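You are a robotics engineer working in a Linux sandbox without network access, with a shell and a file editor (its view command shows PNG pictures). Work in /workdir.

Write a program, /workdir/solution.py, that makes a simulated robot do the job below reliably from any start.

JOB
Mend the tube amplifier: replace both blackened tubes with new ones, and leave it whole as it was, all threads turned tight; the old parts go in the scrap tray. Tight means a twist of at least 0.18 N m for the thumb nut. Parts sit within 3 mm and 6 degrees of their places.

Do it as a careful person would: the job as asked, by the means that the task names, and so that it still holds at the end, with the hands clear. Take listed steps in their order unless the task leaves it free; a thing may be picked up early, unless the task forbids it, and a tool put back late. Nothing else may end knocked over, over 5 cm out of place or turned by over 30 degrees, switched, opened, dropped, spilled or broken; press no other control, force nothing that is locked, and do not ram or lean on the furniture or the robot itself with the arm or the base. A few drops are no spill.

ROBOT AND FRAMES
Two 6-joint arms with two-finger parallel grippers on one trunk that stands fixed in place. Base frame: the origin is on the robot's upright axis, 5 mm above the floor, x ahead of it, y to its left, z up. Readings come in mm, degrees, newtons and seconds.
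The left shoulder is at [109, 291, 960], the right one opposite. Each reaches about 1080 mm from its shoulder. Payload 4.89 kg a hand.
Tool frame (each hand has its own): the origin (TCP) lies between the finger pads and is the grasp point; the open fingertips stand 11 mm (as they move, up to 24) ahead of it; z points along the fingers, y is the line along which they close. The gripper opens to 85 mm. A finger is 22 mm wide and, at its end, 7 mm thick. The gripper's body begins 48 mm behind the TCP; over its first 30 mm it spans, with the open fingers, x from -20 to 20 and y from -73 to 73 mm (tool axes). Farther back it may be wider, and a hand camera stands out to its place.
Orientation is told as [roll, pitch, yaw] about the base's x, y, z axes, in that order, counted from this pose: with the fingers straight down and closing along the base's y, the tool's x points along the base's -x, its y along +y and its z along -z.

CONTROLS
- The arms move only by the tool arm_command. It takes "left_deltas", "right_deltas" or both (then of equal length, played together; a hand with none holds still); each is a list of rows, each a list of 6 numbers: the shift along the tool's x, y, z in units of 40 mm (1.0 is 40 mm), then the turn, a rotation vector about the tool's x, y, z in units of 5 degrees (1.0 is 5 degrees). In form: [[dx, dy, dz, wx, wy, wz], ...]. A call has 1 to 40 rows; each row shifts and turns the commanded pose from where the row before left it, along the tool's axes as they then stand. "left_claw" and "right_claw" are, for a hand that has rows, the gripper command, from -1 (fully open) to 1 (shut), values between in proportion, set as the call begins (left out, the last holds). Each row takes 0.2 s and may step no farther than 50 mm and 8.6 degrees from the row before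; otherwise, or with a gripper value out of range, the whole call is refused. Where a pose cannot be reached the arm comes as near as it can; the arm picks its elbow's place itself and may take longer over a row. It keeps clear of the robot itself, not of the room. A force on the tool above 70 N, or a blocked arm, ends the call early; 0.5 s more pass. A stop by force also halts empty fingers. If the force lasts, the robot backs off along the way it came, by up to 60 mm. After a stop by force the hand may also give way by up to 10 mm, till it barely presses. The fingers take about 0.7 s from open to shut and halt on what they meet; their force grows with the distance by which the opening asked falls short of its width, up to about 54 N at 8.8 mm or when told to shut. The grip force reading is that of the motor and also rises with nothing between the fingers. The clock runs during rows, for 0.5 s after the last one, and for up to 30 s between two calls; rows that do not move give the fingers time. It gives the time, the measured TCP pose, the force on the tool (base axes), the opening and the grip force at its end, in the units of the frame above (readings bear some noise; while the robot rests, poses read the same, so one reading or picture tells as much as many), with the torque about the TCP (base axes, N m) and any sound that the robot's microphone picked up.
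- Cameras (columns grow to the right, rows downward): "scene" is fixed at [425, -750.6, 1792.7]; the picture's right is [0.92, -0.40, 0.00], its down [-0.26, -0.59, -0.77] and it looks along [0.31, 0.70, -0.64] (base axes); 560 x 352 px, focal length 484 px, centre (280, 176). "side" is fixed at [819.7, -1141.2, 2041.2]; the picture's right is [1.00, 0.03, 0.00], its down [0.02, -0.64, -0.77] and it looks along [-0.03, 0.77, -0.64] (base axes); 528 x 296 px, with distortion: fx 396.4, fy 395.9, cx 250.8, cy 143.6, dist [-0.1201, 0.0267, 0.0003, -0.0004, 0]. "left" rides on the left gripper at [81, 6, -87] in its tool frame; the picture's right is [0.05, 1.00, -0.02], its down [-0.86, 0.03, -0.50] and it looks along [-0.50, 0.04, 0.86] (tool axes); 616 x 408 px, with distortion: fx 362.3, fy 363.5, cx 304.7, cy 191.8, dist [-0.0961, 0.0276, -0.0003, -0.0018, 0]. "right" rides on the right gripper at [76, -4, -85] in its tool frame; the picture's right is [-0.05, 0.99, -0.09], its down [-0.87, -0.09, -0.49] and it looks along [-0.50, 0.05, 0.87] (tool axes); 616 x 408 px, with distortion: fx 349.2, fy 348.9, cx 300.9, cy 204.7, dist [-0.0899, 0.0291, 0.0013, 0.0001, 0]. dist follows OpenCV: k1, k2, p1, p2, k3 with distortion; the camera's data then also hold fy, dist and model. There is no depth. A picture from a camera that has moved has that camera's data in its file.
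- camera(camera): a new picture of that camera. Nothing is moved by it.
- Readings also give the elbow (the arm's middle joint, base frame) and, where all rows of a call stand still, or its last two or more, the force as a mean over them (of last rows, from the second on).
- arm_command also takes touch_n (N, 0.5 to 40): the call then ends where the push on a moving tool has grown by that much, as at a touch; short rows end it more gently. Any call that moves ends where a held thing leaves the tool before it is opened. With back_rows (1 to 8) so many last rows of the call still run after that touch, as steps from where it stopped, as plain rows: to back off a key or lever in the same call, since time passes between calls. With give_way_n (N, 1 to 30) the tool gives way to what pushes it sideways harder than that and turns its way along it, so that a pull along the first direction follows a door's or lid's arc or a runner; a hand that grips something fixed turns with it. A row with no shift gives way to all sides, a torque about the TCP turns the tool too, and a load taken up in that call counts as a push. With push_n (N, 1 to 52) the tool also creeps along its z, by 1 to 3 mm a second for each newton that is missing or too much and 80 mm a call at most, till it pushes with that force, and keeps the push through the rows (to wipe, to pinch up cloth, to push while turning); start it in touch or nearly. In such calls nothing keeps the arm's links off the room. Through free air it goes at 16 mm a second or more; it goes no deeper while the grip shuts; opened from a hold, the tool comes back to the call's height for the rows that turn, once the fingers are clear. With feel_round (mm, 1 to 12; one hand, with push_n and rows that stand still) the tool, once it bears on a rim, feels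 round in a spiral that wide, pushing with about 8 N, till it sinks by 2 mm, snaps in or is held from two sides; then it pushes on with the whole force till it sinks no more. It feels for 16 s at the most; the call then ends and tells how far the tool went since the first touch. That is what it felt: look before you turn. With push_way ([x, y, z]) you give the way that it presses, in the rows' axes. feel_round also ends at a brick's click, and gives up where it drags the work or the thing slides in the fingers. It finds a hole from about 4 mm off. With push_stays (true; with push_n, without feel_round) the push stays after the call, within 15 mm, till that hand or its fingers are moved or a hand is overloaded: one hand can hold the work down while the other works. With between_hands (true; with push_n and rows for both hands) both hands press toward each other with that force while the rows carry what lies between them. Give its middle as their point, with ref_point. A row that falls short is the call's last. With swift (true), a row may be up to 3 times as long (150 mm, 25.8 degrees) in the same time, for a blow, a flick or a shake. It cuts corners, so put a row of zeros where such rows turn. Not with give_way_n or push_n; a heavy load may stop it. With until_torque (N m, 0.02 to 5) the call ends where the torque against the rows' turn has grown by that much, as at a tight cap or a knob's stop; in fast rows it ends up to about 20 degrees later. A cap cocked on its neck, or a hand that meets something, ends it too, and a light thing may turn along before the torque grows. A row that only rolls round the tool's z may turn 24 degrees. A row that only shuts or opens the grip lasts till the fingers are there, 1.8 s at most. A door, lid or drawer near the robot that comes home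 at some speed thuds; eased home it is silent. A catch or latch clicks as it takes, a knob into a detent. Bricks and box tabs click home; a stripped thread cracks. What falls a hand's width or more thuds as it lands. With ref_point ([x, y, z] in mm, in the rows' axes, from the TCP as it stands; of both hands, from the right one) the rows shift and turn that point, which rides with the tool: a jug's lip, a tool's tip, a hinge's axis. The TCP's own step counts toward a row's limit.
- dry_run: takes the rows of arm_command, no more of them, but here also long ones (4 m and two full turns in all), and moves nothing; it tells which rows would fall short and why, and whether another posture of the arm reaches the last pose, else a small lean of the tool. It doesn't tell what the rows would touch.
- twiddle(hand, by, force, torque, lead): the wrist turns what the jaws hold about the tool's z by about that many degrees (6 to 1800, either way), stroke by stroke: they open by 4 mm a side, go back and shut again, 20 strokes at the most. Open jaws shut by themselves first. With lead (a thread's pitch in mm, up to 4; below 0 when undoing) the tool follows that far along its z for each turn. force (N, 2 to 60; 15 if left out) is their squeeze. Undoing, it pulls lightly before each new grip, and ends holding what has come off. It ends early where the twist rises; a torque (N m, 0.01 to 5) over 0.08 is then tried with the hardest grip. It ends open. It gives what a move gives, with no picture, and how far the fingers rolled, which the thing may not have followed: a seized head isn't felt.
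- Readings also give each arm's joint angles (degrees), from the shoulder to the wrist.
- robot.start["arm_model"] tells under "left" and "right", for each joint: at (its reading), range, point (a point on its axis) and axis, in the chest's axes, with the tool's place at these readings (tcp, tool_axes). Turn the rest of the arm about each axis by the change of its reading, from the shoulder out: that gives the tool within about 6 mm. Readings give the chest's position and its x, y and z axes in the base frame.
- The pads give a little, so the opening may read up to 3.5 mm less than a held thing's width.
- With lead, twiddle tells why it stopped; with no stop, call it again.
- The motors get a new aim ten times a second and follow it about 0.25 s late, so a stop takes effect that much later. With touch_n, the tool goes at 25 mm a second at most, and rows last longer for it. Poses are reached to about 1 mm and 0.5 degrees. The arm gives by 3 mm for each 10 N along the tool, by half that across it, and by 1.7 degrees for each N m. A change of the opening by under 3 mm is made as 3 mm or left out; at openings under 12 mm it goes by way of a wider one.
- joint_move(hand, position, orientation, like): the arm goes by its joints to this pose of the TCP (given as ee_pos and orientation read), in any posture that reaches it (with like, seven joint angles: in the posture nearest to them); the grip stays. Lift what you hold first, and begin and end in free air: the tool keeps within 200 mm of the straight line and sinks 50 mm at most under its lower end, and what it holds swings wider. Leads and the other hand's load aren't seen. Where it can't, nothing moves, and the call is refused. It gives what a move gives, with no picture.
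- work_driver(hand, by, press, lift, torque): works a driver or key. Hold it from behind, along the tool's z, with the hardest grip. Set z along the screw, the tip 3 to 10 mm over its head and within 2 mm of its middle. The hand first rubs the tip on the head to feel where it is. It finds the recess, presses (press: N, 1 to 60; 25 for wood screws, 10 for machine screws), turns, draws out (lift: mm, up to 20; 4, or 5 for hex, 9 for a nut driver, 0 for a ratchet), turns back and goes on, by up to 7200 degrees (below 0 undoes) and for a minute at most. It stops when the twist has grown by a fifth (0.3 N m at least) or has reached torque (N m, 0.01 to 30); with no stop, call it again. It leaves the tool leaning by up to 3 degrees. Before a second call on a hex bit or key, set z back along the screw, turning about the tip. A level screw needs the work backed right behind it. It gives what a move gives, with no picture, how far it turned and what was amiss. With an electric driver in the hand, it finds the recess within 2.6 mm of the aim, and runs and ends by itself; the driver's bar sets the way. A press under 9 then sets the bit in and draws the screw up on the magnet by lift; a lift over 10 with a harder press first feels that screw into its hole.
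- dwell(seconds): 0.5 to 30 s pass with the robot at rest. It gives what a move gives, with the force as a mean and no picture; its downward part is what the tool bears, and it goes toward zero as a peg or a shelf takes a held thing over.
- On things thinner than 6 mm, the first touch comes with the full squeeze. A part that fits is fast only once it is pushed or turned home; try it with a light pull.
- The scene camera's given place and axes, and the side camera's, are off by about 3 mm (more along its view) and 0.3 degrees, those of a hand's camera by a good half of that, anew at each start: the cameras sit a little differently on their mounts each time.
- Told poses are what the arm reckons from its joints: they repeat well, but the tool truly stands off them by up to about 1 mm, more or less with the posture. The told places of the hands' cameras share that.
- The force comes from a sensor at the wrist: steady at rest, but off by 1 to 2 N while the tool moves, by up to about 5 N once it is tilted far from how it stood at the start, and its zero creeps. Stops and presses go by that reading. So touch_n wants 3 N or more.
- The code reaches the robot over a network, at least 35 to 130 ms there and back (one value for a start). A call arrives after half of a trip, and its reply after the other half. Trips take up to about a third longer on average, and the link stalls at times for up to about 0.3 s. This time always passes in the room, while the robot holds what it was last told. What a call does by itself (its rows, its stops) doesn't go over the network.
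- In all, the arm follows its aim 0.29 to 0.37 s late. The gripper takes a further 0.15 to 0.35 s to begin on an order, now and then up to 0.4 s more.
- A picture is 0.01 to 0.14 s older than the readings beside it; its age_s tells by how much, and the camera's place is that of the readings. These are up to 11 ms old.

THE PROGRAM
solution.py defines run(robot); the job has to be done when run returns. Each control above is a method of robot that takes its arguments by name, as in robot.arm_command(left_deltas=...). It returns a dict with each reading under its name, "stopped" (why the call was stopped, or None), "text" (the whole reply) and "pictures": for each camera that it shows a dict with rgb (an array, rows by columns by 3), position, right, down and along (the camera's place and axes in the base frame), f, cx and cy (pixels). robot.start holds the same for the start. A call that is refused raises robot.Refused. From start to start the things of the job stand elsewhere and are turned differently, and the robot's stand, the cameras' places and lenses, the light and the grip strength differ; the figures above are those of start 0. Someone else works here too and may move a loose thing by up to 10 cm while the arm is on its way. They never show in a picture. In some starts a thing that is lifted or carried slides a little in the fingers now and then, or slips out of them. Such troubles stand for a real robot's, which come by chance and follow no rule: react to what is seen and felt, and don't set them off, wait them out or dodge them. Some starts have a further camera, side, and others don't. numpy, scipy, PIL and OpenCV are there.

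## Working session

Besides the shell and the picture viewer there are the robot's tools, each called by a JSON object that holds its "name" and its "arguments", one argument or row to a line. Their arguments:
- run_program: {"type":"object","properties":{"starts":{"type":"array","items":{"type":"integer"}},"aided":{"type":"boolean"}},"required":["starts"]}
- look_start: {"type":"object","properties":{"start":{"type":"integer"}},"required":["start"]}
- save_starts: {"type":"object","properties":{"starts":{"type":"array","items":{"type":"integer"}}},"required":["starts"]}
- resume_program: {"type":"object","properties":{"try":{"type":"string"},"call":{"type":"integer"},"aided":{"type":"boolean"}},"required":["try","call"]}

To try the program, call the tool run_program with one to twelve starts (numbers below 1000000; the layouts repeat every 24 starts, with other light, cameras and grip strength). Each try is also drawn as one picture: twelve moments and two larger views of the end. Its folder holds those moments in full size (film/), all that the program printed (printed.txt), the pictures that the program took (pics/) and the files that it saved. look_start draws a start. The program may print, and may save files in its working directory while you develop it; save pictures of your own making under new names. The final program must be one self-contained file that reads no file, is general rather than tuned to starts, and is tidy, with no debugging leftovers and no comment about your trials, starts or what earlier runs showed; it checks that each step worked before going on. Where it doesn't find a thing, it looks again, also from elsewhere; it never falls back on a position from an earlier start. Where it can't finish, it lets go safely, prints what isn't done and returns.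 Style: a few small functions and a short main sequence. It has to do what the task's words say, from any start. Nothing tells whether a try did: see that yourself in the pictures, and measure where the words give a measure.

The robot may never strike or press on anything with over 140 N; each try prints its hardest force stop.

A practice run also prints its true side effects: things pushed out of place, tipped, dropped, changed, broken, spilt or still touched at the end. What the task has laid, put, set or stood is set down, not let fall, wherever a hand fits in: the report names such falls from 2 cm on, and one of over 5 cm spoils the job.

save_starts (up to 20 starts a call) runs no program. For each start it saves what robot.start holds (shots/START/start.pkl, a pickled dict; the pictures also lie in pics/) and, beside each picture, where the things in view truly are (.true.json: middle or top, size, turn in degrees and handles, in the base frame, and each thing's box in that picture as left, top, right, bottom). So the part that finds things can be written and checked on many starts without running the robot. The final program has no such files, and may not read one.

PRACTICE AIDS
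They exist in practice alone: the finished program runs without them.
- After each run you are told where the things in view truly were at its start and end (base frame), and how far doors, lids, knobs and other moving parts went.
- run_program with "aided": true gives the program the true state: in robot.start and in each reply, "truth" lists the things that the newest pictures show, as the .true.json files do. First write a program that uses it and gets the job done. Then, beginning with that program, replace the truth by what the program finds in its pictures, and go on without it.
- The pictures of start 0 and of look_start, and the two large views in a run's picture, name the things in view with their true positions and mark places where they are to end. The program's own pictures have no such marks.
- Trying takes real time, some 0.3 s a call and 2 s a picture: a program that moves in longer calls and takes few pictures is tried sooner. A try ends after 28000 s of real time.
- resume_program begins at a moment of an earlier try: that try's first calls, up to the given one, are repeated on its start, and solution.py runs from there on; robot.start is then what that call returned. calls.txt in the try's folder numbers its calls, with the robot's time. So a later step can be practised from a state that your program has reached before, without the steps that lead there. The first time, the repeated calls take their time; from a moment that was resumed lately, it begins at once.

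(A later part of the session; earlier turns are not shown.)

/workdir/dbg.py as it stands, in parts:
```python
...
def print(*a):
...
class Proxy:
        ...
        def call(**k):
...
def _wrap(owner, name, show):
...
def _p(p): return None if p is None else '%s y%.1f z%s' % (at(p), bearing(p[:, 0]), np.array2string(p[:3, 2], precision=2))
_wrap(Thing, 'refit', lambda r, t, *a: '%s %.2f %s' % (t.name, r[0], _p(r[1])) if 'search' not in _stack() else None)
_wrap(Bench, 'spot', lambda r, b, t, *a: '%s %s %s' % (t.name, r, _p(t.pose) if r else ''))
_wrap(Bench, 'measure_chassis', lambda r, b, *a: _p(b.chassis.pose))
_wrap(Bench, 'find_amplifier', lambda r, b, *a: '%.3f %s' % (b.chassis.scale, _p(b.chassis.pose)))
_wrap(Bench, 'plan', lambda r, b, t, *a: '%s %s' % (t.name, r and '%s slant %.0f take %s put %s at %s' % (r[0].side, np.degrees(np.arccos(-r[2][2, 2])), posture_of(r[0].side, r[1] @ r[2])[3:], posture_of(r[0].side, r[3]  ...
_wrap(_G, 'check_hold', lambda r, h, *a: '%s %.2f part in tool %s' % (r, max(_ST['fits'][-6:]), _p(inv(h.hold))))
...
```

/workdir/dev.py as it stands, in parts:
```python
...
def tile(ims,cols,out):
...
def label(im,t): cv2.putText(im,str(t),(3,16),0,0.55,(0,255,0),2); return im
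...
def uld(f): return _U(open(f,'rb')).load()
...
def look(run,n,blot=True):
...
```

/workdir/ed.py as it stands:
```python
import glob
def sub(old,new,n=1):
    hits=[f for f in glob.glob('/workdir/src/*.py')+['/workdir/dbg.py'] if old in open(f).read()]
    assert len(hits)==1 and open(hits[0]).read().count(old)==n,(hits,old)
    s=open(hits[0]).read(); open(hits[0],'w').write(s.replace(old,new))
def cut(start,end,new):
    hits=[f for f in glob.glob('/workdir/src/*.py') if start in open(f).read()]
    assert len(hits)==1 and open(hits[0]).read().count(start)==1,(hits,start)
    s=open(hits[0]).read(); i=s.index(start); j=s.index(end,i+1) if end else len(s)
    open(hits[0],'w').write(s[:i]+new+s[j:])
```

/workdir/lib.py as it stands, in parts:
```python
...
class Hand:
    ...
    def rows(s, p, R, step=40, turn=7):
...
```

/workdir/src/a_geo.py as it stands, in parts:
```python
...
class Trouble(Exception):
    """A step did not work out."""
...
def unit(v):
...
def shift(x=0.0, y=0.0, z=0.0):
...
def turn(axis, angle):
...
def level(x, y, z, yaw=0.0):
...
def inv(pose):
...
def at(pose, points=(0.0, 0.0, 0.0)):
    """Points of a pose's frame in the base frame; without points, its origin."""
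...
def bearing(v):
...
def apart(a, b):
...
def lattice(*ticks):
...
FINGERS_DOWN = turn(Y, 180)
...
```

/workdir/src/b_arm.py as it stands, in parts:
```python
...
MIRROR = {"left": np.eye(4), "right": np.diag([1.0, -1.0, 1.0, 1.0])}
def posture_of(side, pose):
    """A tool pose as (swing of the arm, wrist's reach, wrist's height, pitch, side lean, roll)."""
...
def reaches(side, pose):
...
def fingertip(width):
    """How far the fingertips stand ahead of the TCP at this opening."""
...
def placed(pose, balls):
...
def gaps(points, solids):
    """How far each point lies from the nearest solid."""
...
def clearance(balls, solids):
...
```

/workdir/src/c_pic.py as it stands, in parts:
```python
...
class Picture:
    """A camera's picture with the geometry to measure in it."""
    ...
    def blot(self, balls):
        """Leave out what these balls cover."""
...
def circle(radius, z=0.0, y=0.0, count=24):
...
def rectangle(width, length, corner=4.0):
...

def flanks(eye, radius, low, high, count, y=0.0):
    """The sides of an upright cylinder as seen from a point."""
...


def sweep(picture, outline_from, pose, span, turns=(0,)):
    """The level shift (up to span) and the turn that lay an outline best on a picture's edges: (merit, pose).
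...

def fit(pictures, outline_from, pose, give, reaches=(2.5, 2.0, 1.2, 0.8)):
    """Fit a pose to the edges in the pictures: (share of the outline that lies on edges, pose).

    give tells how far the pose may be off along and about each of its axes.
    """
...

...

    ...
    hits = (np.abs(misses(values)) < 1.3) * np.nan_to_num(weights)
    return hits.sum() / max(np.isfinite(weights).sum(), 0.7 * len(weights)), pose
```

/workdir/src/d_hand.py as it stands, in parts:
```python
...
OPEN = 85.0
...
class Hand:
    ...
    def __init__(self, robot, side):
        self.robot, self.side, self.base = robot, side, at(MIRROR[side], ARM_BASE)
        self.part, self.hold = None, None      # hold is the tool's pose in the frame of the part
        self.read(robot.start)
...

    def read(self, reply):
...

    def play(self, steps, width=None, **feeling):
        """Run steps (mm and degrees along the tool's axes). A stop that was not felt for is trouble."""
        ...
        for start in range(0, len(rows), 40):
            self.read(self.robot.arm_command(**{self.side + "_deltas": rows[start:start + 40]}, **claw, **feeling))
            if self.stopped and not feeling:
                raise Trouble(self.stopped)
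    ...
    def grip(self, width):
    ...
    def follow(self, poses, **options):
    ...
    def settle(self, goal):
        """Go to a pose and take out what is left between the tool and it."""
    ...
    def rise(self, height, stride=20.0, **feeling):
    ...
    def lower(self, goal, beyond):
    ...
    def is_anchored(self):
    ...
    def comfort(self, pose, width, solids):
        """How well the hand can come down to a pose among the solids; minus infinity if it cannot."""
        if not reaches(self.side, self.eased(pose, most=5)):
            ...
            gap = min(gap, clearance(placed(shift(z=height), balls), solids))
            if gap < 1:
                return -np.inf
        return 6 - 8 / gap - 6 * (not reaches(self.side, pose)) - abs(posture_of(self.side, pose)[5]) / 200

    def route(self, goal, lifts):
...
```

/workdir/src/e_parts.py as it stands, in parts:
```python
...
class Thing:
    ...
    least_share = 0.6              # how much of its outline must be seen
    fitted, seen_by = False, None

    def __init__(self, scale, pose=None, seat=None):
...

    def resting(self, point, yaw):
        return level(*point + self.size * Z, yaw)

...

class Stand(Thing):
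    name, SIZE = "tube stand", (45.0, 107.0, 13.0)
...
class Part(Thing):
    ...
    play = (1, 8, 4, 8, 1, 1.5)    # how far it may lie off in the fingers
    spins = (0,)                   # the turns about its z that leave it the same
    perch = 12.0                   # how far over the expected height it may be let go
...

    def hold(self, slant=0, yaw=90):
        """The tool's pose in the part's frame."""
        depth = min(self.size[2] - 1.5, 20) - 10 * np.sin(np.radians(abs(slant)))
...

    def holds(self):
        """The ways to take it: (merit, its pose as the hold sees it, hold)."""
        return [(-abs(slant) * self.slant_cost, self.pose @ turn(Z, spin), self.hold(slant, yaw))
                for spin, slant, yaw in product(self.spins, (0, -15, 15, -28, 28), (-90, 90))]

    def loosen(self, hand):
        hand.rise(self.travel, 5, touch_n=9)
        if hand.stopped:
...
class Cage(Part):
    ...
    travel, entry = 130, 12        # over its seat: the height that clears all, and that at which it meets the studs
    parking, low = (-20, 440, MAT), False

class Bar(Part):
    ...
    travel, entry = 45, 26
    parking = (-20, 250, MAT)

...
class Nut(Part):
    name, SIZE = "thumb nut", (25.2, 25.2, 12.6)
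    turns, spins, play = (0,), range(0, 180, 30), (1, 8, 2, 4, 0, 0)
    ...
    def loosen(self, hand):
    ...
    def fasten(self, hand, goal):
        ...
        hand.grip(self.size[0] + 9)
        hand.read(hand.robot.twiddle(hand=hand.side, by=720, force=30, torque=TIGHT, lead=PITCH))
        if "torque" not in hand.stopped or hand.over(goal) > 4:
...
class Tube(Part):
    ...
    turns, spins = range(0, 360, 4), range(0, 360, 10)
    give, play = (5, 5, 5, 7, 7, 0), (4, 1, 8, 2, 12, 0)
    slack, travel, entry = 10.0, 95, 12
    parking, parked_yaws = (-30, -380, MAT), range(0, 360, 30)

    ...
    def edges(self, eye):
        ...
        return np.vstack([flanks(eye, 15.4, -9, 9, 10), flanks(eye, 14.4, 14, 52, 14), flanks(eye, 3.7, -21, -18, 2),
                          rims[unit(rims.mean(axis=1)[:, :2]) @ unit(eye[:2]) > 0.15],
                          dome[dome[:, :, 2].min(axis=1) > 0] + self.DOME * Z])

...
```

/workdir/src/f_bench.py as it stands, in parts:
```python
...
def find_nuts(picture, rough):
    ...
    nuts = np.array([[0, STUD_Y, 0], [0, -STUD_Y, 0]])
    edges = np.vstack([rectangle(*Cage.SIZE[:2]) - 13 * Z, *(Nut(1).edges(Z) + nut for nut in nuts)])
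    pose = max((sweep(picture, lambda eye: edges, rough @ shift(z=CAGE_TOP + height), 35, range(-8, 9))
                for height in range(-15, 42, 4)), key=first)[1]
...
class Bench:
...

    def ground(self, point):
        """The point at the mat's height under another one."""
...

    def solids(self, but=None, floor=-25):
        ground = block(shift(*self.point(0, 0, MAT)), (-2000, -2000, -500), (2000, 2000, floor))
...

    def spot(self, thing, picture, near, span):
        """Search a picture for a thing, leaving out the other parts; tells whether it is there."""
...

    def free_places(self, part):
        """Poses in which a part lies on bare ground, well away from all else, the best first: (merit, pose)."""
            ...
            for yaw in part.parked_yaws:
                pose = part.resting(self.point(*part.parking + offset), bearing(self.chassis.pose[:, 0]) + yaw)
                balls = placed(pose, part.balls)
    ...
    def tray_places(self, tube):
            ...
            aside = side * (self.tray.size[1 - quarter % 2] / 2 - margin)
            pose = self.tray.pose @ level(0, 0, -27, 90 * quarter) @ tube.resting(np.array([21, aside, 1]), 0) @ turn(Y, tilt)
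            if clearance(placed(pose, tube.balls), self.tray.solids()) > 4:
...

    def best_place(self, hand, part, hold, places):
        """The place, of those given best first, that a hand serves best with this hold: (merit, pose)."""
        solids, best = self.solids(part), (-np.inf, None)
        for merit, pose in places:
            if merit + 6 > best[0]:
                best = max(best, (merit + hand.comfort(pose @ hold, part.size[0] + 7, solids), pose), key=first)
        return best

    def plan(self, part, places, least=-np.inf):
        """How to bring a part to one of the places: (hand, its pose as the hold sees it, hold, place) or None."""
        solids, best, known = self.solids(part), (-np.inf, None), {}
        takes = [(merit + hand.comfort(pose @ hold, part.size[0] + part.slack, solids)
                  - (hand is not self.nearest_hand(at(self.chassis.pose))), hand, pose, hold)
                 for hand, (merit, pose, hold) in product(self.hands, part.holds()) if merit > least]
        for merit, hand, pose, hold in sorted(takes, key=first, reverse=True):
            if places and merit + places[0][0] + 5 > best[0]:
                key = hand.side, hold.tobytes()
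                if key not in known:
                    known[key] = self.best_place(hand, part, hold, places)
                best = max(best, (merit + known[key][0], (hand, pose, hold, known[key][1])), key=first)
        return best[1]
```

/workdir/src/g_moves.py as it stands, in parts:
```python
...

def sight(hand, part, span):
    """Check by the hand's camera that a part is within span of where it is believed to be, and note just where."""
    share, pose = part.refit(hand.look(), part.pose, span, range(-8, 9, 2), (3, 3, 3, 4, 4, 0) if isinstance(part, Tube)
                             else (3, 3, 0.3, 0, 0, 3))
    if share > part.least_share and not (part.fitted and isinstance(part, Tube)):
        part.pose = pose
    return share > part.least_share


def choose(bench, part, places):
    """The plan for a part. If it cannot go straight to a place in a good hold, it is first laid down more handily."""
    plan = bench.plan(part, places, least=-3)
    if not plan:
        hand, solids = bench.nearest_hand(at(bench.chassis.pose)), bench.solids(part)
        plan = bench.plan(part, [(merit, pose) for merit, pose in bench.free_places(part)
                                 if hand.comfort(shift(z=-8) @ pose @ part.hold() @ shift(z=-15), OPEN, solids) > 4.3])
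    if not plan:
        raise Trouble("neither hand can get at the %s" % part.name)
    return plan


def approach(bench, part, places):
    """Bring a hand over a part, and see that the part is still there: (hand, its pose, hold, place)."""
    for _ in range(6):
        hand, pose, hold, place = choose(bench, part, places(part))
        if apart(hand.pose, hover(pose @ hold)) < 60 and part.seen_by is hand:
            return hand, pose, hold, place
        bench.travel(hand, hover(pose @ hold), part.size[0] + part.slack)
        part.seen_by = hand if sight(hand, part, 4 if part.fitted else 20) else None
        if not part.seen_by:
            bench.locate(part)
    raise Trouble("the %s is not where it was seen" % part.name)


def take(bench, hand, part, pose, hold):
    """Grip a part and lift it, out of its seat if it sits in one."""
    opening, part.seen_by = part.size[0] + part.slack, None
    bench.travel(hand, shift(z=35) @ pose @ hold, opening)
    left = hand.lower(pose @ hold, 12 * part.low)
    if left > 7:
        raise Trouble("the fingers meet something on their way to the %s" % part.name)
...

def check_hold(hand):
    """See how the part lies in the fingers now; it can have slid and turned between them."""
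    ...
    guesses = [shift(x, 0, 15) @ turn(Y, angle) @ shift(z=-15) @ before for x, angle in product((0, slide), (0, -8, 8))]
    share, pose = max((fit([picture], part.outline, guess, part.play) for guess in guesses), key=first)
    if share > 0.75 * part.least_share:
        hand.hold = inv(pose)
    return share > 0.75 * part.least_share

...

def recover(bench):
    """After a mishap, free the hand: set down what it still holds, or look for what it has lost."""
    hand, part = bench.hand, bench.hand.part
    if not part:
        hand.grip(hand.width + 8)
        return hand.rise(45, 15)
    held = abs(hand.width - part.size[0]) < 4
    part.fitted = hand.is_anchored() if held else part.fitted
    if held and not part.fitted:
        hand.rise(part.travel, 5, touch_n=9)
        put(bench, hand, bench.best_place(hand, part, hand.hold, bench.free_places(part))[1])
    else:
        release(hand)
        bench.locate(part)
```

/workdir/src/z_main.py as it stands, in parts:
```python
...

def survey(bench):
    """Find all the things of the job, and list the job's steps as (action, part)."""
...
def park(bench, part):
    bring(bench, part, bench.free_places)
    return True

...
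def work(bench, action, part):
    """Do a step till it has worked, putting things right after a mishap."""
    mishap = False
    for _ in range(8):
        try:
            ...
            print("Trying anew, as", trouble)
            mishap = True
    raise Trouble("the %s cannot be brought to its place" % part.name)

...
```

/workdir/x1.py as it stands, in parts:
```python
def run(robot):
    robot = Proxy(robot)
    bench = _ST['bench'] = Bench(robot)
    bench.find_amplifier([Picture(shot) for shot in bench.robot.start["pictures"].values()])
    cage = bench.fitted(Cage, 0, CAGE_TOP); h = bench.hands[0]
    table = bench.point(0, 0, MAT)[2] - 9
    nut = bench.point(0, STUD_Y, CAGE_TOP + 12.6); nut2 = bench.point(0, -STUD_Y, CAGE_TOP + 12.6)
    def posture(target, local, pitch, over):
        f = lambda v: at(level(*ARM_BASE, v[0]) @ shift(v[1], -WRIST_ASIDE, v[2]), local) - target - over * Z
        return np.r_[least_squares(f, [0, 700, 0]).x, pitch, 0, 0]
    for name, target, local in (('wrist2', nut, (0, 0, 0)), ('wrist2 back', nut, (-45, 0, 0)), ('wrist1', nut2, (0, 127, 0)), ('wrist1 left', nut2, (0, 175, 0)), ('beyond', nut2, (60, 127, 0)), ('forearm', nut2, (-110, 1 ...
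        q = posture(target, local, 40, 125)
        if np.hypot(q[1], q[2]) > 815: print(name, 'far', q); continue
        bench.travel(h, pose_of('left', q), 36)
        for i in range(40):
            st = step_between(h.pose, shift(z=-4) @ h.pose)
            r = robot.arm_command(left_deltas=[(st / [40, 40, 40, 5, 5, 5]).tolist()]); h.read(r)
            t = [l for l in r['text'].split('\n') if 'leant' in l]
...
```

View /workdir/v/a.png

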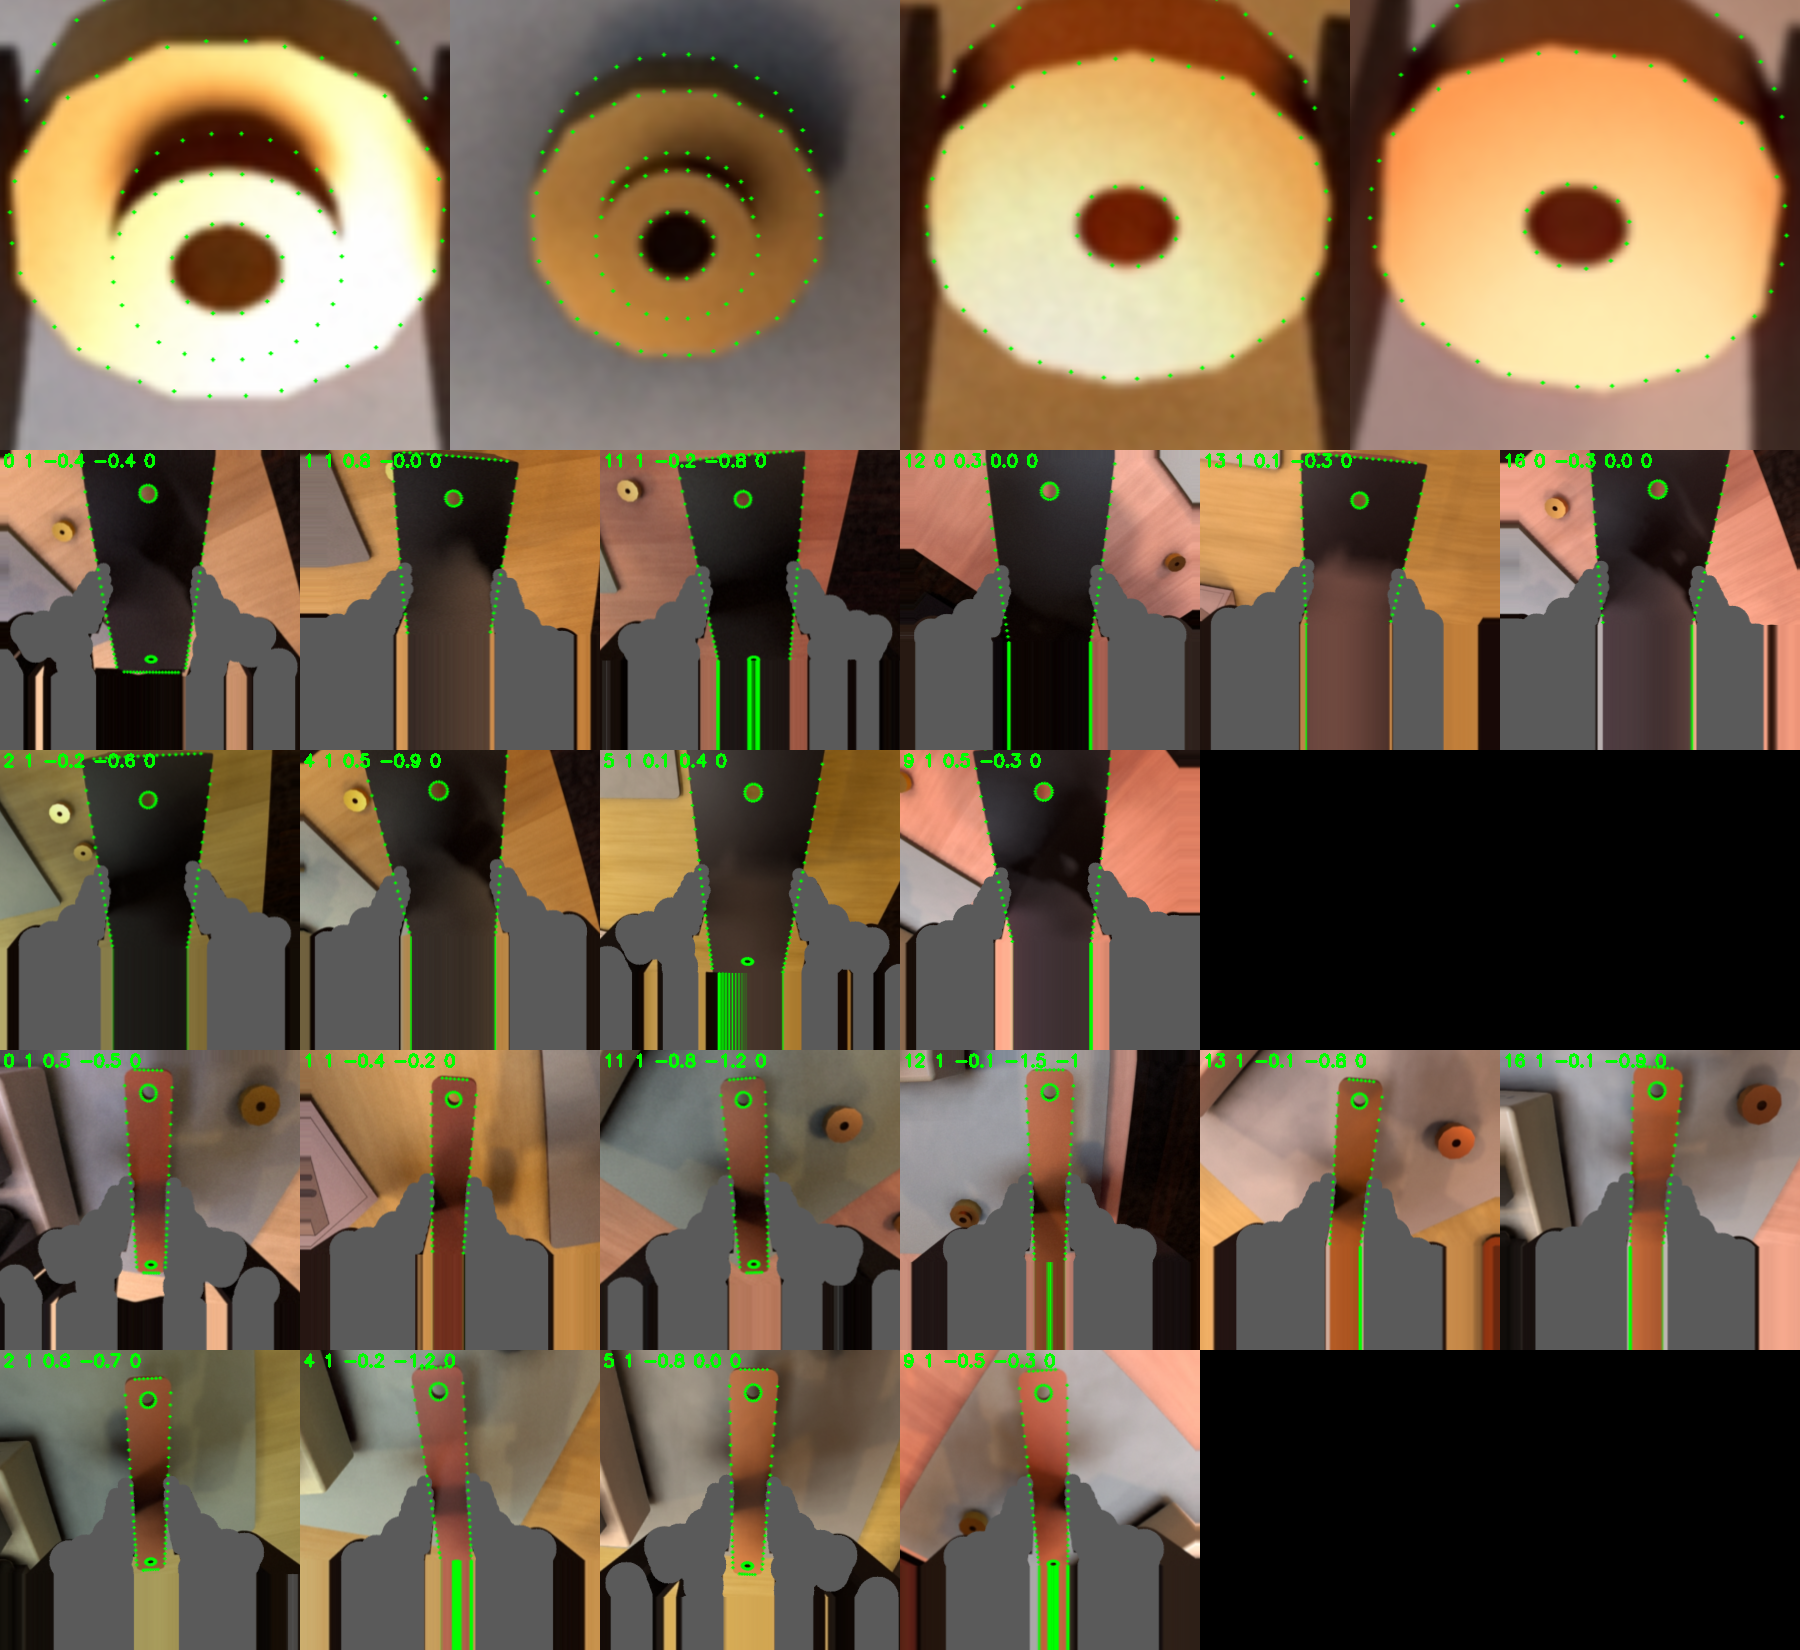

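```bash
cd /workdir && cp -r src src_old2 && python - <<'E'
from ed import *
# ---- outlines
sub('''def flanks(eye,''','''def near_half(eye, rim):
    return rim[unit(rim.mean(axis=1)[:, :2]) @ eye[:2] > 0.15 * np.hypot(*eye[:2])]


def flanks(eye,''')
sub("rims[unit(rims.mean(axis=1)[:, :2]) @ unit(eye[:2]) > 0.15],\n                          dome","near_half(eye, rims), dome")
sub("reaches=(2.5, 2.0, 1.2, 0.8)):","reaches=(2.5, 2.0, 1.2, 0.8), in_view=0.7):")
sub("give tells how far the pose may be off along and about each of its axes.","give tells how far the pose may be off along and about each of its axes, in_view how much of it should show.")
sub("0.7 * len(weights)), pose","in_view * len(weights)), pose")
# ---- hand
sub('''            self.read(self.robot.arm_command(**{self.side + "_deltas": rows[start:start + 40]}, **claw, **feeling))
''','''            self.call(self.robot.arm_command, **{self.side + "_deltas": rows[start:start + 40]}, **claw, **feeling)
''')
sub('''    def play(self, steps''','''    def call(self, control, **arguments):
        try:
            self.read(control(**arguments))
        except self.robot.Refused as refusal:
            raise Trouble(refusal) from refusal

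    def play(self, steps''')
sub("hand.read(hand.robot.twiddle(hand=hand.side, by=720, force=30, torque=TIGHT, lead=PITCH))","hand.call(hand.robot.twiddle, hand=hand.side, by=720, force=30, torque=TIGHT, lead=PITCH)")
sub('''            if gap < 1:
                return -np.inf
        return 6 - 8 / gap - 6 * (not reaches(self.side, pose)) - abs(posture_of(self.side, pose)[5]) / 200
''','''            if gap < -0.5:
                return -np.inf
        strain = ((posture_of(self.side, pose)[3:] / (60, 58, 180)) ** 4).sum()
        return -10 / (gap + 0.7) - 5 * (not reaches(self.side, pose)) - strain
''')
sub('"""How well the hand can come down to a pose among the solids; minus infinity if it cannot."""','"""How well the hand can come down to a pose among the solids: 0 at best, minus infinity if it cannot."""')
# ---- things
sub('''    fitted, seen_by = False, None
''','''    levels = (MAT,)                # the heights on which it can come to lie
    fitted, seen_by, decoys, mishaps = False, None, (), 0
''')
cut('''    def resting(self, point, yaw):
        return level(*point + self.size * Z, yaw)''','''class Stand''','''    def restings(self, point, yaw):
        """The poses in which it can rest on a point."""
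        return [level(*point + self.size * Z, yaw)]

    def refit(self, picture, pose, span, turns=(0,), give=None):
        return fit([picture], self.outline, sweep(picture, self.outline, pose, span, turns)[1], give or self.give)

    def search(self, picture, near, span):
        """The best match within span of a point, at its height or a mat's thickness lower: (share, pose)."""
        yaw = 0 if self.pose is None else bearing(self.pose[:, 0])
        return max((self.refit(picture, pose, span, self.turns)
                    for drop in (0, 9) for pose in self.restings(near - drop * Z, yaw)), key=first)


''')
sub('''    def hold(self, slant=0, yaw=90):
        """The tool's pose''','''    def laid(self, point, yaw):
        """The pose in which it is put down on a point."""
        return self.restings(point, yaw)[0]

    def examine(self, picture, span):
        """Its fit in a close picture: (share, pose)."""
        return self.refit(picture, self.pose, span, range(-8, 9, 2), self.wobble)

    def hold(self, slant=0, yaw=90):
        """The tool's pose''')
sub('''    spins = (0,)  ''','''    wobble = (3, 3, 1, 0, 0, 3)    # how far a close look may move it
    spins = (0,)  ''')
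sub('''    def holds(self):
        """The ways to take it: (merit, its pose as the hold sees it, hold)."""
        return [(-abs(slant) * self.slant_cost, self.pose @ turn''','''    def holds(self, pose):
        """The ways to take it from a pose: (merit, that pose as the hold sees it, hold)."""
        return [(-abs(slant) * self.slant_cost, pose @ turn''')
sub("parking, low = (-20, 440, MAT), False","parking, levels, low = (-20, 440, MAT), (MAT, 9), False")
sub("parking = (-20, 250, MAT)","parking, levels = (-20, 250, MAT), (MAT, 0, 55, SHOULDER + 9, STUD_TOP)")
cut('''    name, SIZE = "thumb nut"''','''    def loosen(self, hand):
        for _ in range(15)''','''    """A disc on a short hub. One that lies hub up is turned over in two moves, by way of standing on its rim."""

    name, SIZE, DISC = "thumb nut", (25.2, 25.2, 12.6), 8.7
    turns, spins, parked_yaws = range(0, 360, 15), range(0, 180, 30), range(-180, 180, 30)
    play, least_share = (1, 8, 2, 4, 0, 0), 0.62
    travel, entry, slant_cost = 30, 10, 0.5
    parking, levels = (-70, 310, MAT), (MAT, 0, CAGE_TOP + 9)

    def edges(self, eye):
        if eye[2] > -self.DISC / 2:
            face, back, middle = 0, -self.DISC, [circle(3.2, count=16)]
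        else:
            face, back, middle = -self.DISC, 0, [circle(radius, -self.SIZE[2], count=16) for radius in (3.2, 6.5)]
        return np.vstack([circle(12.6, face, count=36), near_half(eye, circle(12.6, back)), *middle])

    def restings(self, point, yaw):
        return [level(*point + height * self.scale * Z, yaw) @ turn(Y, -angle) @ shift(z=self.DISC / 2 * self.scale)
                for angle, height in ((0, self.SIZE[2] - self.DISC / 2), (90, 12.4), (180, self.DISC / 2))]

    def laid(self, point, yaw):
        return self.restings(point, yaw)[1 if self.pose[2, 2] < -0.7 else 0]

    def examine(self, picture, span):
        flipped = self.pose @ shift(z=-self.size[2]) @ turn(Y, 180)
        share, pose = self.refit(picture, flipped, span, give=self.wobble)
        return max(super().examine(picture, span), (0 if self.fitted else share - 0.05, pose), key=first)

    def holds(self, pose):
        if pose[2, 2] > 0.7:
            return super().holds(pose)
        flipped = pose[2, 2] < -0.7
        by_corner = (shift(z=-self.DISC / 2 * self.scale) @ turn(X, 180 * flipped) @ turn(Y, 52) @ FINGERS_DOWN
                     @ shift(7.5, 0, 1.5 - fingertip(self.size[0])))
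        return [(-5, pose @ turn(Z, spin), by_corner) for spin in (self.turns if flipped else [bearing(pose[2])])]

''')
sub("give, play = (5, 5, 5, 7, 7, 0), (4, 1, 8, 2, 12, 0)","give, wobble, play = (5, 5, 5, 7, 7, 0), (3, 3, 3, 4, 4, 0), (4, 1, 8, 2, 12, 0)")
sub("slack, travel, entry = 10.0, 95, 12","slack, travel, entry = 8.0, 95, 12")
sub("parking, parked_yaws = (-30, -380, MAT), range(0, 360, 30)","parking, parked_yaws, levels = (-30, -380, MAT), range(-180, 180, 30), (MAT, 3)")
cut('''    def resting(self, point, yaw):
        return level(*point + 15''','''    def loosen(self, hand):
        """A brisk''','''    def restings(self, point, yaw):
        return [level(*point + 15 * self.scale * Z, yaw) @ turn(Y, -90), level(*point + 22.5 * self.scale * Z, yaw)]

    @property
    def low(self):
        return self.pose[2, 2] < 0.7

    def examine(self, picture, span):
        share, pose = super().examine(picture, span)
        return share, self.pose if self.fitted else pose

    def hold(self, slant, height=GRIP, roll=0, sink=12.8):
        """The tool at a slant to the axis, with its lowest corner by sink under the axis of a lying tube."""
        a, r = np.radians([slant, abs(roll)])
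        bite = ((sink * self.scale - 22 * np.sin(r)) / np.cos(r) - 9.5 * abs(np.cos(a))) / np.sin(a)
        return (shift(z=height * self.scale) @ turn(Y, slant) @ FINGERS_DOWN @ turn(Z, 180 * (slant < 90))
                @ shift(z=bite - fingertip(self.size[0])))

    def holds(self, pose):
        if pose[2, 2] > 0.7:
            return [(-abs(slant - 40) / 20, pose @ turn(Z, spin), self.hold(slant))
                    for slant, spin in product((40, 50, 30, 60, 15), self.spins)]
        upward = pose @ turn(Z, bearing(pose[2]))
        pinches = [(roll, 12.8) for roll in range(-30, 31, 10)] + [(0, 6), (-10, 9), (10, 9)]
        return [(-abs(abs(slant - 89) - 35) / 20 - (roll / 11) ** 2 - abs(height - self.GRIP) / 10 - (12.8 - sink),
                 upward @ turn(Z, roll), self.hold(slant, height, roll, sink)) for height, slant, (roll, sink)
                in product((self.GRIP, 25, 0), (35, 45, 55, 65, 75, 89, 91, 105, 120, 135, 145), pinches)]

''')
sub('''Nut(1).edges(Z) + nut for nut in nuts''','''circle(radius, count=count) + nut for nut in nuts for radius, count in ((12.6, 36), (3.2, 12))''')
sub('''    edges = np.vstack([rectangle(*Cage.SIZE[:2]) - 13 * Z, *(''','''    edges = np.vstack([rectangle(*Cage.SIZE[:2]) - 13 * Z,
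                       *(''')
# ---- bench
cut("    def spot(self, thing","    def free_places",'''    def spot(self, thing, picture, near, span, levels=(MAT,)):
        """Search a picture for a thing, leaving out its twin and what it was mistaken for: (share, pose)."""
        twins = [other.pose for other in self.things if other is not thing and type(other) is type(thing)]
        for pose in [*twins, *thing.decoys]:
            picture.blot(placed(pose, thing.balls + [0, 0, 0, 3]))
        return max((thing.search(picture, np.r_[near[:2], self.point(0, 0, height)[2]], span) for height in levels),
                   key=first)

    def note(self, thing, share, pose):
        """Note where a thing is if enough of it was seen, and tell whether it was."""
        if share > thing.least_share:
            thing.pose = pose
            self.things += [thing] * (thing not in self.things)
            if thing.seat is not None:
                offset = inv(self.chassis.pose @ thing.seat) @ pose
                thing.fitted = np.hypot(*offset[:2, 3]) < 7 and offset[2, 3] > -12 and offset[2, 2] > 0.9
        return share > thing.least_share

    def look_round(self, needed, wanted=()):
        """Look round the chassis till the needed things are found, noting the wanted ones and the bare ground."""
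        missing = [*needed, *wanted]
        for count, (yaw, (x, y)) in enumerate(product((0, -90, 90), AROUND)):
            centre = self.point(x, y, MAT)
            with suppress(Trouble):
                picture = self.view(centre, 400, yaw)
                self.bare |= bare_ground(picture, self.middle)
                missing = [thing for thing in missing if not self.note(thing, *self.spot(thing, picture, centre, 260))]
            if count >= 3 and not set(needed) & set(missing):
                return
        raise Trouble("the %s is not found" % missing[0].name)

    def locate(self, thing):
        """Find a thing again: near where it was, or else anywhere on the bench."""
        near, best = at(thing.pose), (0.0, None)
        for yaw in (0, -90, 90):
            if best[0] < thing.least_share + 0.2:
                best = max(best, self.spot(thing, self.view(near, 300, yaw), near, 140, thing.levels), key=first)
        if not self.note(thing, *best):
            self.look_round([thing])

''')
cut("    def ground(self, point)","    def solids(self, but","")
sub("pose = part.resting(self.point","pose = part.laid(self.point")
sub("tube.resting(np.array","tube.laid(np.array")
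cut("    def best_place(self","",'''    def best_place(self, hand, part, hold, places):
        """The place, of those given best first, that a hand serves best with this hold: (merit, pose)."""
        solids, best = self.solids(part), (-np.inf, None)
        for merit, pose in places:
            merit -= places[0][0]
            if merit - 0.3 > best[0]:
                best = max(best, (merit + hand.comfort(pose @ hold, part.size[0] + 7, solids), pose), key=first)
        return best

    def plan(self, part, places, least=-np.inf):
        """The best way to bring a part to one of the places: (merit, hand, its pose as the hold sees it, hold, place).

        Holds whose merit is under least are left out. After mishaps the merits are shaken, so that others are tried.
        """
        solids, best, known = self.solids(part), (-np.inf,), {}
        chance, main = np.random.default_rng(part.mishaps), self.nearest_hand(at(self.chassis.pose))
        takes = [(merit + hand.comfort(pose @ hold, part.size[0] + part.slack, solids) - (hand is not main)
                  - 2 * max(0, part.mishaps - 1) * chance.random(), hand, pose, hold)
                 for hand, (merit, pose, hold) in product(self.hands, part.holds(part.pose)) if merit > least]
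        for merit, hand, pose, hold in sorted(takes, key=first, reverse=True):
            if merit - 0.3 > best[0]:
                key = hand.side, hold.tobytes()
                if key not in known:
                    known[key] = self.best_place(hand, part, hold, places)
                best = max(best, (merit + known[key][0], hand, pose, hold, known[key][1]), key=first)
        return best

    def handy_places(self, part):
        """The free places from which the hand that serves the chassis can take a part in its best hold."""
        hand, solids, places = self.nearest_hand(at(self.chassis.pose)), self.solids(part), self.free_places(part)
        laid = part.laid(0 * Z, 0)
        _, pose, hold = max(part.holds(laid), key=first)
        return [(merit, place) for merit, place in places
                if hand.comfort(shift(z=-8) @ place @ inv(laid) @ pose @ hold @ shift(z=-15), OPEN, solids) > -1.5]
''')
# ---- moves
cut("def sight(hand","def check_hold",'''def sight(hand, part, span):
    """Check by the hand's camera that a part is within span of where it is believed to be, and note just where."""
    share, pose = part.examine(hand.look(), span)
    if share > part.least_share:
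        part.pose = pose
    return share > part.least_share


def choose(bench, part, places):
    """The plan for a part. If it cannot go straight to a place in a good hold, it is first laid down more handily."""
    merit, *plan = bench.plan(part, places, least=-3)
    if merit < -12 - 20 * part.fitted:
        relay = bench.plan(part, bench.handy_places(part))
        plan = relay[1:] if relay[0] - 8 > merit else plan
    if not plan:
        raise Trouble("neither hand can get at the %s" % part.name)
    return plan


def approach(bench, part, places):
    """Bring a hand over a part, and see that the part is still there: (hand, its pose, hold, place)."""
    part.decoys, misses = [], 0
    for _ in range(8):
        hand, pose, hold, place = choose(bench, part, places(part))
        if apart(hand.pose, hover(pose @ hold)) < 60 and part.seen_by is hand:
            return hand, pose, hold, place
        bench.travel(hand, hover(pose @ hold), part.size[0] + part.slack)
        part.seen_by = hand if sight(hand, part, 4 if part.fitted else 20) else None
        if not part.seen_by:
            misses += 1
            part.decoys += [part.pose] * (misses > 1 and not part.fitted)
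            if part.fitted and misses % 2:
                bench.measure_chassis()
            else:
                bench.locate(part)
    raise Trouble("the %s is not where it was seen" % part.name)


def take(bench, hand, part, pose, hold):
    """Grip a part and lift it, out of its seat if it sits in one. Beside a low part the fingers feel for the ground."""
    opening, part.seen_by = part.size[0] + part.slack, None
    bench.travel(hand, shift(z=35) @ pose @ hold, opening)
    left = hand.lower(pose @ hold, 12 * part.low)
    if left > (11 if part.low else 5):
        raise Trouble("the fingers meet something on their way to the %s" % part.name)
    felt = shift(z=left + 1.5 + fingertip(part.size[0]) - fingertip(opening) if hand.stopped else 0)
    hand.settle(felt @ pose @ hold)
    hand.grip(part.size[0] - 7)
    if abs(hand.width - part.size[0]) > 4:
        raise Trouble("the fingers have missed the %s" % part.name)
    hand.part, hand.hold = part, inv(pose if isinstance(part, Tube) else felt @ pose) @ hand.pose
    if part.fitted:
        part.loosen(hand)
        part.fitted = False
    else:
        hand.rise(part.travel if at(pose)[2] - part.size[2] > bench.point(0, 0, -20)[2] else 40, 12)


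''')
sub('''    share, pose = max((fit([picture], part.outline, guess, part.play) for guess in guesses), key=first)
    if share > 0.75 * part.least_share:
        hand.hold = inv(pose)
    return share > 0.75 * part.least_share''','''    share, pose = max((fit([picture], part.outline, guess, part.play, in_view=0.4) for guess in guesses), key=first)
    if share > 0.9 * part.least_share:
        hand.hold = inv(pose)
    return share > 0.9 * part.least_share''')
cut("def recover(bench)","",'''def recover(bench):
    """After a mishap, free the hand: set down what it still holds, or look for what it has lost."""
    hand, part = bench.hand, bench.hand.part
    if not part:
        hand.grip(hand.width + 4)
        return hand.rise(45, 15)
    if abs(hand.width - part.size[0]) < 4 and not hand.is_anchored():
        part.fitted = False
        hand.rise(part.travel, 5, touch_n=9)
        place = bench.best_place(hand, part, hand.hold, bench.free_places(part))[1]
        return put(bench, hand, hand.taken_from if place is None else place)
    release(hand)
    bench.locate(part)
''')
sub("hand.part, hand.hold = part, inv(pose if isinstance(part, Tube) else felt @ pose) @ hand.pose","hand.part, hand.taken_from = part, pose if isinstance(part, Tube) else felt @ pose\n    hand.hold = inv(hand.taken_from) @ hand.pose")
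sub("self.part, self.hold = None, None      # hold","self.part, self.taken_from, self.hold = None, None, None      # hold")
sub('''    bring(bench, part, bench.free_places)
    return True''','''    bring(bench, part, bench.free_places)
    return part.pose[2, 2] > 0.9 and not part.fitted''')
sub('''    mishap = False
    for _ in range(8):''','''    mishap, part.mishaps = False, 0
    for _ in range(12):''')
sub('''            mishap = True
''','''            mishap, part.mishaps = True, part.mishaps + 1
''')
sub('''    bench.find_amplifier([Picture(shot) for shot in bench.robot.start["pictures"].values()])
''','''    seek_amplifier(bench)
''')
sub('''def survey(bench):''','''def seek_amplifier(bench):
    """Find the amplifier in the first pictures, or else in more of them, taken from high over the bench."""
    pictures = [Picture(shot) for shot in bench.robot.start["pictures"].values()]
    for lookout in ((600, 300, 1200), (560, 600, 1250), (680, 220, 1250)):
        with suppress(Trouble):
            return bench.find_amplifier(pictures)
        for hand in sorted(bench.hands, key=lambda each: each is not bench.hand):
            pose = MIRROR[hand.side] @ shift(*lookout) @ FINGERS_DOWN @ MIRROR[hand.side]
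            hand.follow(hand.route(pose, (70, 0)))
            pictures.append(hand.look())
    bench.find_amplifier(pictures[-6:])


def survey(bench):''')
cut("def run(robot):\n    bench = Bench","",'''def run(robot):
    bench, steps = Bench(robot), []
    try:
        steps = survey(bench)
        while steps:
            work(bench, *steps[0])
            del steps[0]
        print("The amplifier is mended.")
    except Trouble as trouble:
        undone = ", ".join("%s the %s" % (action.__name__, part.name) for action, part in steps)
        print("Giving up, as %s. Not done: %s." % (trouble, undone or "the whole job"))
        with suppress(Trouble):
            recover(bench)
    if bench.chassis and not bench.hand.part:
        with suppress(Trouble):
            bench.rest(bench.hand)
''')
sub("_wrap(Bench, 'spot', lambda r, b, t, *a: '%s %s %s' % (t.name, r, _p(t.pose) if r else ''))","_wrap(Bench, 'spot', lambda r, b, t, *a: '%s %.2f %s' % (t.name, r[0], _p(r[1])) if r[0] > .3 else None)")
sub("r and '%s slant %.0f take %s put %s at %s' % (r[0].side, np.degrees(np.arccos(-r[2][2, 2])), posture_of(r[0].side, r[1] @ r[2])[3:], posture_of(r[0].side, r[3] @ r[2])[3:], _p(r[3]))","r[1:] and '%.1f %s slant %.0f take %s put %s at %s' % (r[0], r[1].side, np.degrees(np.arccos(min(1, -r[3][2, 2]))), posture_of(r[1].side, r[2] @ r[3])[3:], posture_of(r[1].side, r[4] @ r[3])[3:], _p(r[4]))")
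E
cat > t10.py <<'E'
from dev import *
import time
def show(pl):
    hand,pose,hold,place=pl; S=B.solids(p); g=[clearance(hand.balls(q@hold,p.size[0]+8),S) for q in (pose,place)]
    return f"{hand.side[0]} a{np.degrees(np.arccos(min(1,-hold[2,2]))):.0f} r{np.degrees(np.arcsin(pose[2,1])):.0f} h{at(hold,[0,0,18])[2]:.0f} {posture_of(hand.side,pose@hold)[3:5].astype(int)}>{posture_of(hand.side,place@hold)[3:5].astype(int)} az{bearing(-(inv(B.chassis.pose)@place@hold)[:,2]):.0f} g{g[0]:.0f},{g[1]:.0f}"
def draw(B):
    g=lattice(np.arange(-750,751,3),np.arange(-750,751,3),[0])+B.middle; im=np.repeat(B.bare[...,None]*np.uint8(110),3,2)
    for t in [B.chassis,*B.things]: im[(gaps(g+6*Z,t.solids())<2).reshape(501,501)]={Cage:(255,0,0),Bar:(0,150,255),Nut:(0,255,255),NewTube:(0,0,255)}.get(type(t),(255,255,255))
    return im[::-1,::-1][130:370,20:420].copy()
ims=[]
for f in sys.argv[1:]:
    B,steps,_,_=uld(f'runs/{f}/state_0.pkl'); t0=time.time(); o=f+':'; P=[p for a,p in steps]
    if f<'015': B.bare=ndimage.binary_closing(B.bare,iterations=3)
    for p in P[:4]:
        pl=choose(B,p,B.free_places(p))
        p.pose=pl[3]; p.fitted=False; o+=f' {p.name[0]}{at(inv(B.chassis.pose)@p.pose)[:2].astype(int)}a{np.degrees(np.arccos(min(1,-pl[2][2,2]))):.0f}'
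    print(o,round(time.time()-t0)); ims.append(label(draw(B),f))
    for p in P[4:6]:
        pl=choose(B,p,B.tray_places(p)); print('   old',show(pl),end=''); p.pose=pl[3]; p.fitted=False
    print()
    for p in P[6:8]:
        o=f'   new {at(p.pose)[:2].astype(int)}'
        for i in range(3):
            try: pl=choose(B,p,B.seats(p))
            except Trouble as e: o+=' FAIL'; break
            o+=' | '+show(pl); p.pose=pl[3]
            if not p.low: break
            o+=str(at(p.pose)[:2].astype(int))
        print(o,round(time.time()-t0),flush=True)
tile(ims,4,'v/a.png')
E
python t10.py 016_start{0,1,2,4,5,9,10,11,12,13,15,16} 015_start6 013_start{14,19}
```

```text
016_start0: t[-50 291]a0 t[ 10 291]a0 c[ 40 481]a0 r[  0 230]a0 2
   old l a30 r0 h37 [  6 -29]>[-31  38] az-104 g13,2   old l a30 r0 h37 [-3 29]>[-31  38] az-104 g16,2
   new [958 -26] | l a55 r10 h26 [30 20]>[35 45] az-150 g11,6 4
   new [838  67] | l a30 r0 h37 [26 13]>[  6 -29] az90 g38,13 4
016_start1: t[-67 262]a0 t[ -9 281]a0 c[-19 446]a0 r[135 262]a0 2
   old l a50 r0 h37 [ 3 49]>[-39   4] az-1 g12,1   old l a40 r0 h37 [-25 -31]>[-37   2] az-1 g10,2
   new [900 367] | l a55 r10 h40 [-4 35]>[54  8] az-150 g19,6 4
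   new [860   0] | l a120 r0 h40 [23 16]>[  2 -29] az90 g23,28[691  -7] | l a55 r0 h37 [-16  31]>[ 2 54] az-90 g28,12 6
016_start2: t[-67 259]a0 t[  9 259]a0 c[-76 442]a0 r[-134  202]a0 3
   old l a50 r0 h37 [-6 49]>[-13 -38] az77 g12,2   old r a30 r0 h36 [ 27 -11]>[ 29 -40] az-103 g16,2
   new [ 919 -162] | r a135 r-20 h33 [-16 -47]>[-43 -10] az-0 g3,35[ 723 -339] | l a45 r0 h37 [42 15]>[-21 -40] az90 g28,12 6
   new [1060  -67] | r a55 r-30 h45 [ 31 -34]>[-21  28] az90 g25,39[ 662 -334] | l a55 r0 h37 [  6 -34]>[-8 54] az-90 g28,12 7
016_start4: t[-10 279]a0 t[ 10 424]a0 c[103 497]a0 r[124 196]a0 2
   old l a30 r0 h38 [  9 -28]>[ 33 -36] az100 g11,1   old l a30 r0 h38 [-5 29]>[ 34 -35] az100 g17,1
   new [ 932 -126] | r a35 r0 h38 [  5 -53]>[ 23 -26] az-120 g25,9 4
   new [951 -30] | r a55 r10 h0 [  7 -34]>[33 11] az150 g2,32[ 890 -274] | r a55 r0 h39 [33 11]>[ 13 -53] az-100 g28,6 6
016_start5: t[-70 293]a0 t[-10 293]a0 c[-20 445]a0 r[-20 233]a0 2
   old l a50 r0 h38 [-23  45]>[-21  34] az-95 g12,1   old l a30 r0 h37 [ 4 29]>[-27  40] az-95 g17,1
   new [819 -64] | l a45 r0 h38 [39 22]>[-12 -43] az90 g17,8 4
   new [843 139] | l a75 r10 h26 [ 4 16]>[ 5 13] az-150 g0,36[ 737 -140] | l a55 r0 h38 [10 33]>[-28  49] az-90 g28,12 6
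016_start9: t[-70 271]a0 t[-10 271]a0 c[-20 442]a0 r[160 311]a0 2
   old r a50 r0 h38 [ 21 -46]>[27 30] az160 g12,1   old r a30 r0 h37 [28 -9]>[34 36] az160 g8,2
   new [938  29] | l a65 r-10 h25 [  2 -25]>[56 39] az-150 g1,6 5
   new [865 -55] | r a65 r-0 h23 [-1 23]>[ 32 -59] az-90 g3,12 5
016_start10: t[-70 271]a0 t[-10 271]a0 c[-20 442]a15 r[-80 210]a28 2
   old l a60 r0 h38 [-7 59]>[-17   0] az0 g13,2   old l a60 r0 h38 [58 18]>[-17   0] az0 g3,2
   new [ 790 -153] | r a120 r0 h42 [-24 -18]>[-18  23] az90 g22,28[667 -93] | l a45 r-10 h42 [-21  41]>[-22 -39] az90 g28,12 6
   new [942  48] | l a55 r10 h41 [  0 -35]>[-5 54] az-90 g7,13 6
016_start11: t[-67 297]a0 t[ -9 297]a0 c[-19 460]a0 r[-19 239]a0 2
   old r a50 r0 h37 [ 16 -48]>[-26  31] az84 g12,2   old l a40 r0 h37 [ -2 -39]>[  4 -37] az84 g10,2
   new [ 841 -242] | l a65 r10 h39 [ 20 -13]>[53 44] az-150 g10,6 4
   new [839 -92] | l a30 r-0 h36 [30  9]>[  1 -29] az90 g28,14 4
016_start12: t[-71 275]a0 t[-10 275]a0 c[-20 448]a0 r[163 377]a0 2
   old l a50 r0 h39 [-17  47]>[-39   5] az-23 g11,1   old l a40 r0 h38 [-14 -37]>[-37   2] az-23 g6,1
   new [918 137] | l a55 r-0 h39 [32 -9]>[49 28] az-150 g8,3 4
   new [852  32] | l a65 r10 h41 [-12 -24]>[-33  59] az-90 g10,14 4
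016_start13: t[-67 297]a0 t[  9 278]a0 c[-19 460]a0 r[ 76 258]a0 2
   old l a50 r0 h37 [-19  46]>[-30  27] az-79 g12,2   old l a40 r0 h37 [-19 -35]>[-29  25] az-79 g10,2
   new [578 613] | l a65 r-10 h0 [-25  -8]>[-16  19] az-90 g3,31[812 443] | l a45 r-10 h41 [-31  35]>[-24 -39] az90 g28,12 6
   new [717 716] | l a55 r-0 h37 [-32  23]>[-24  50] az-90 g21,12 7Traceback (most recent call last):
  File "/workdir/t10.py", line 15, in <module>
    pl=choose(B,p,B.free_places(p))
  File "/workdir/src/g_moves.py", line 25, in choose
    raise Trouble("neither hand can get at the %s" % part.name)
dev.Trouble: neither hand can get at the retainer bar
```

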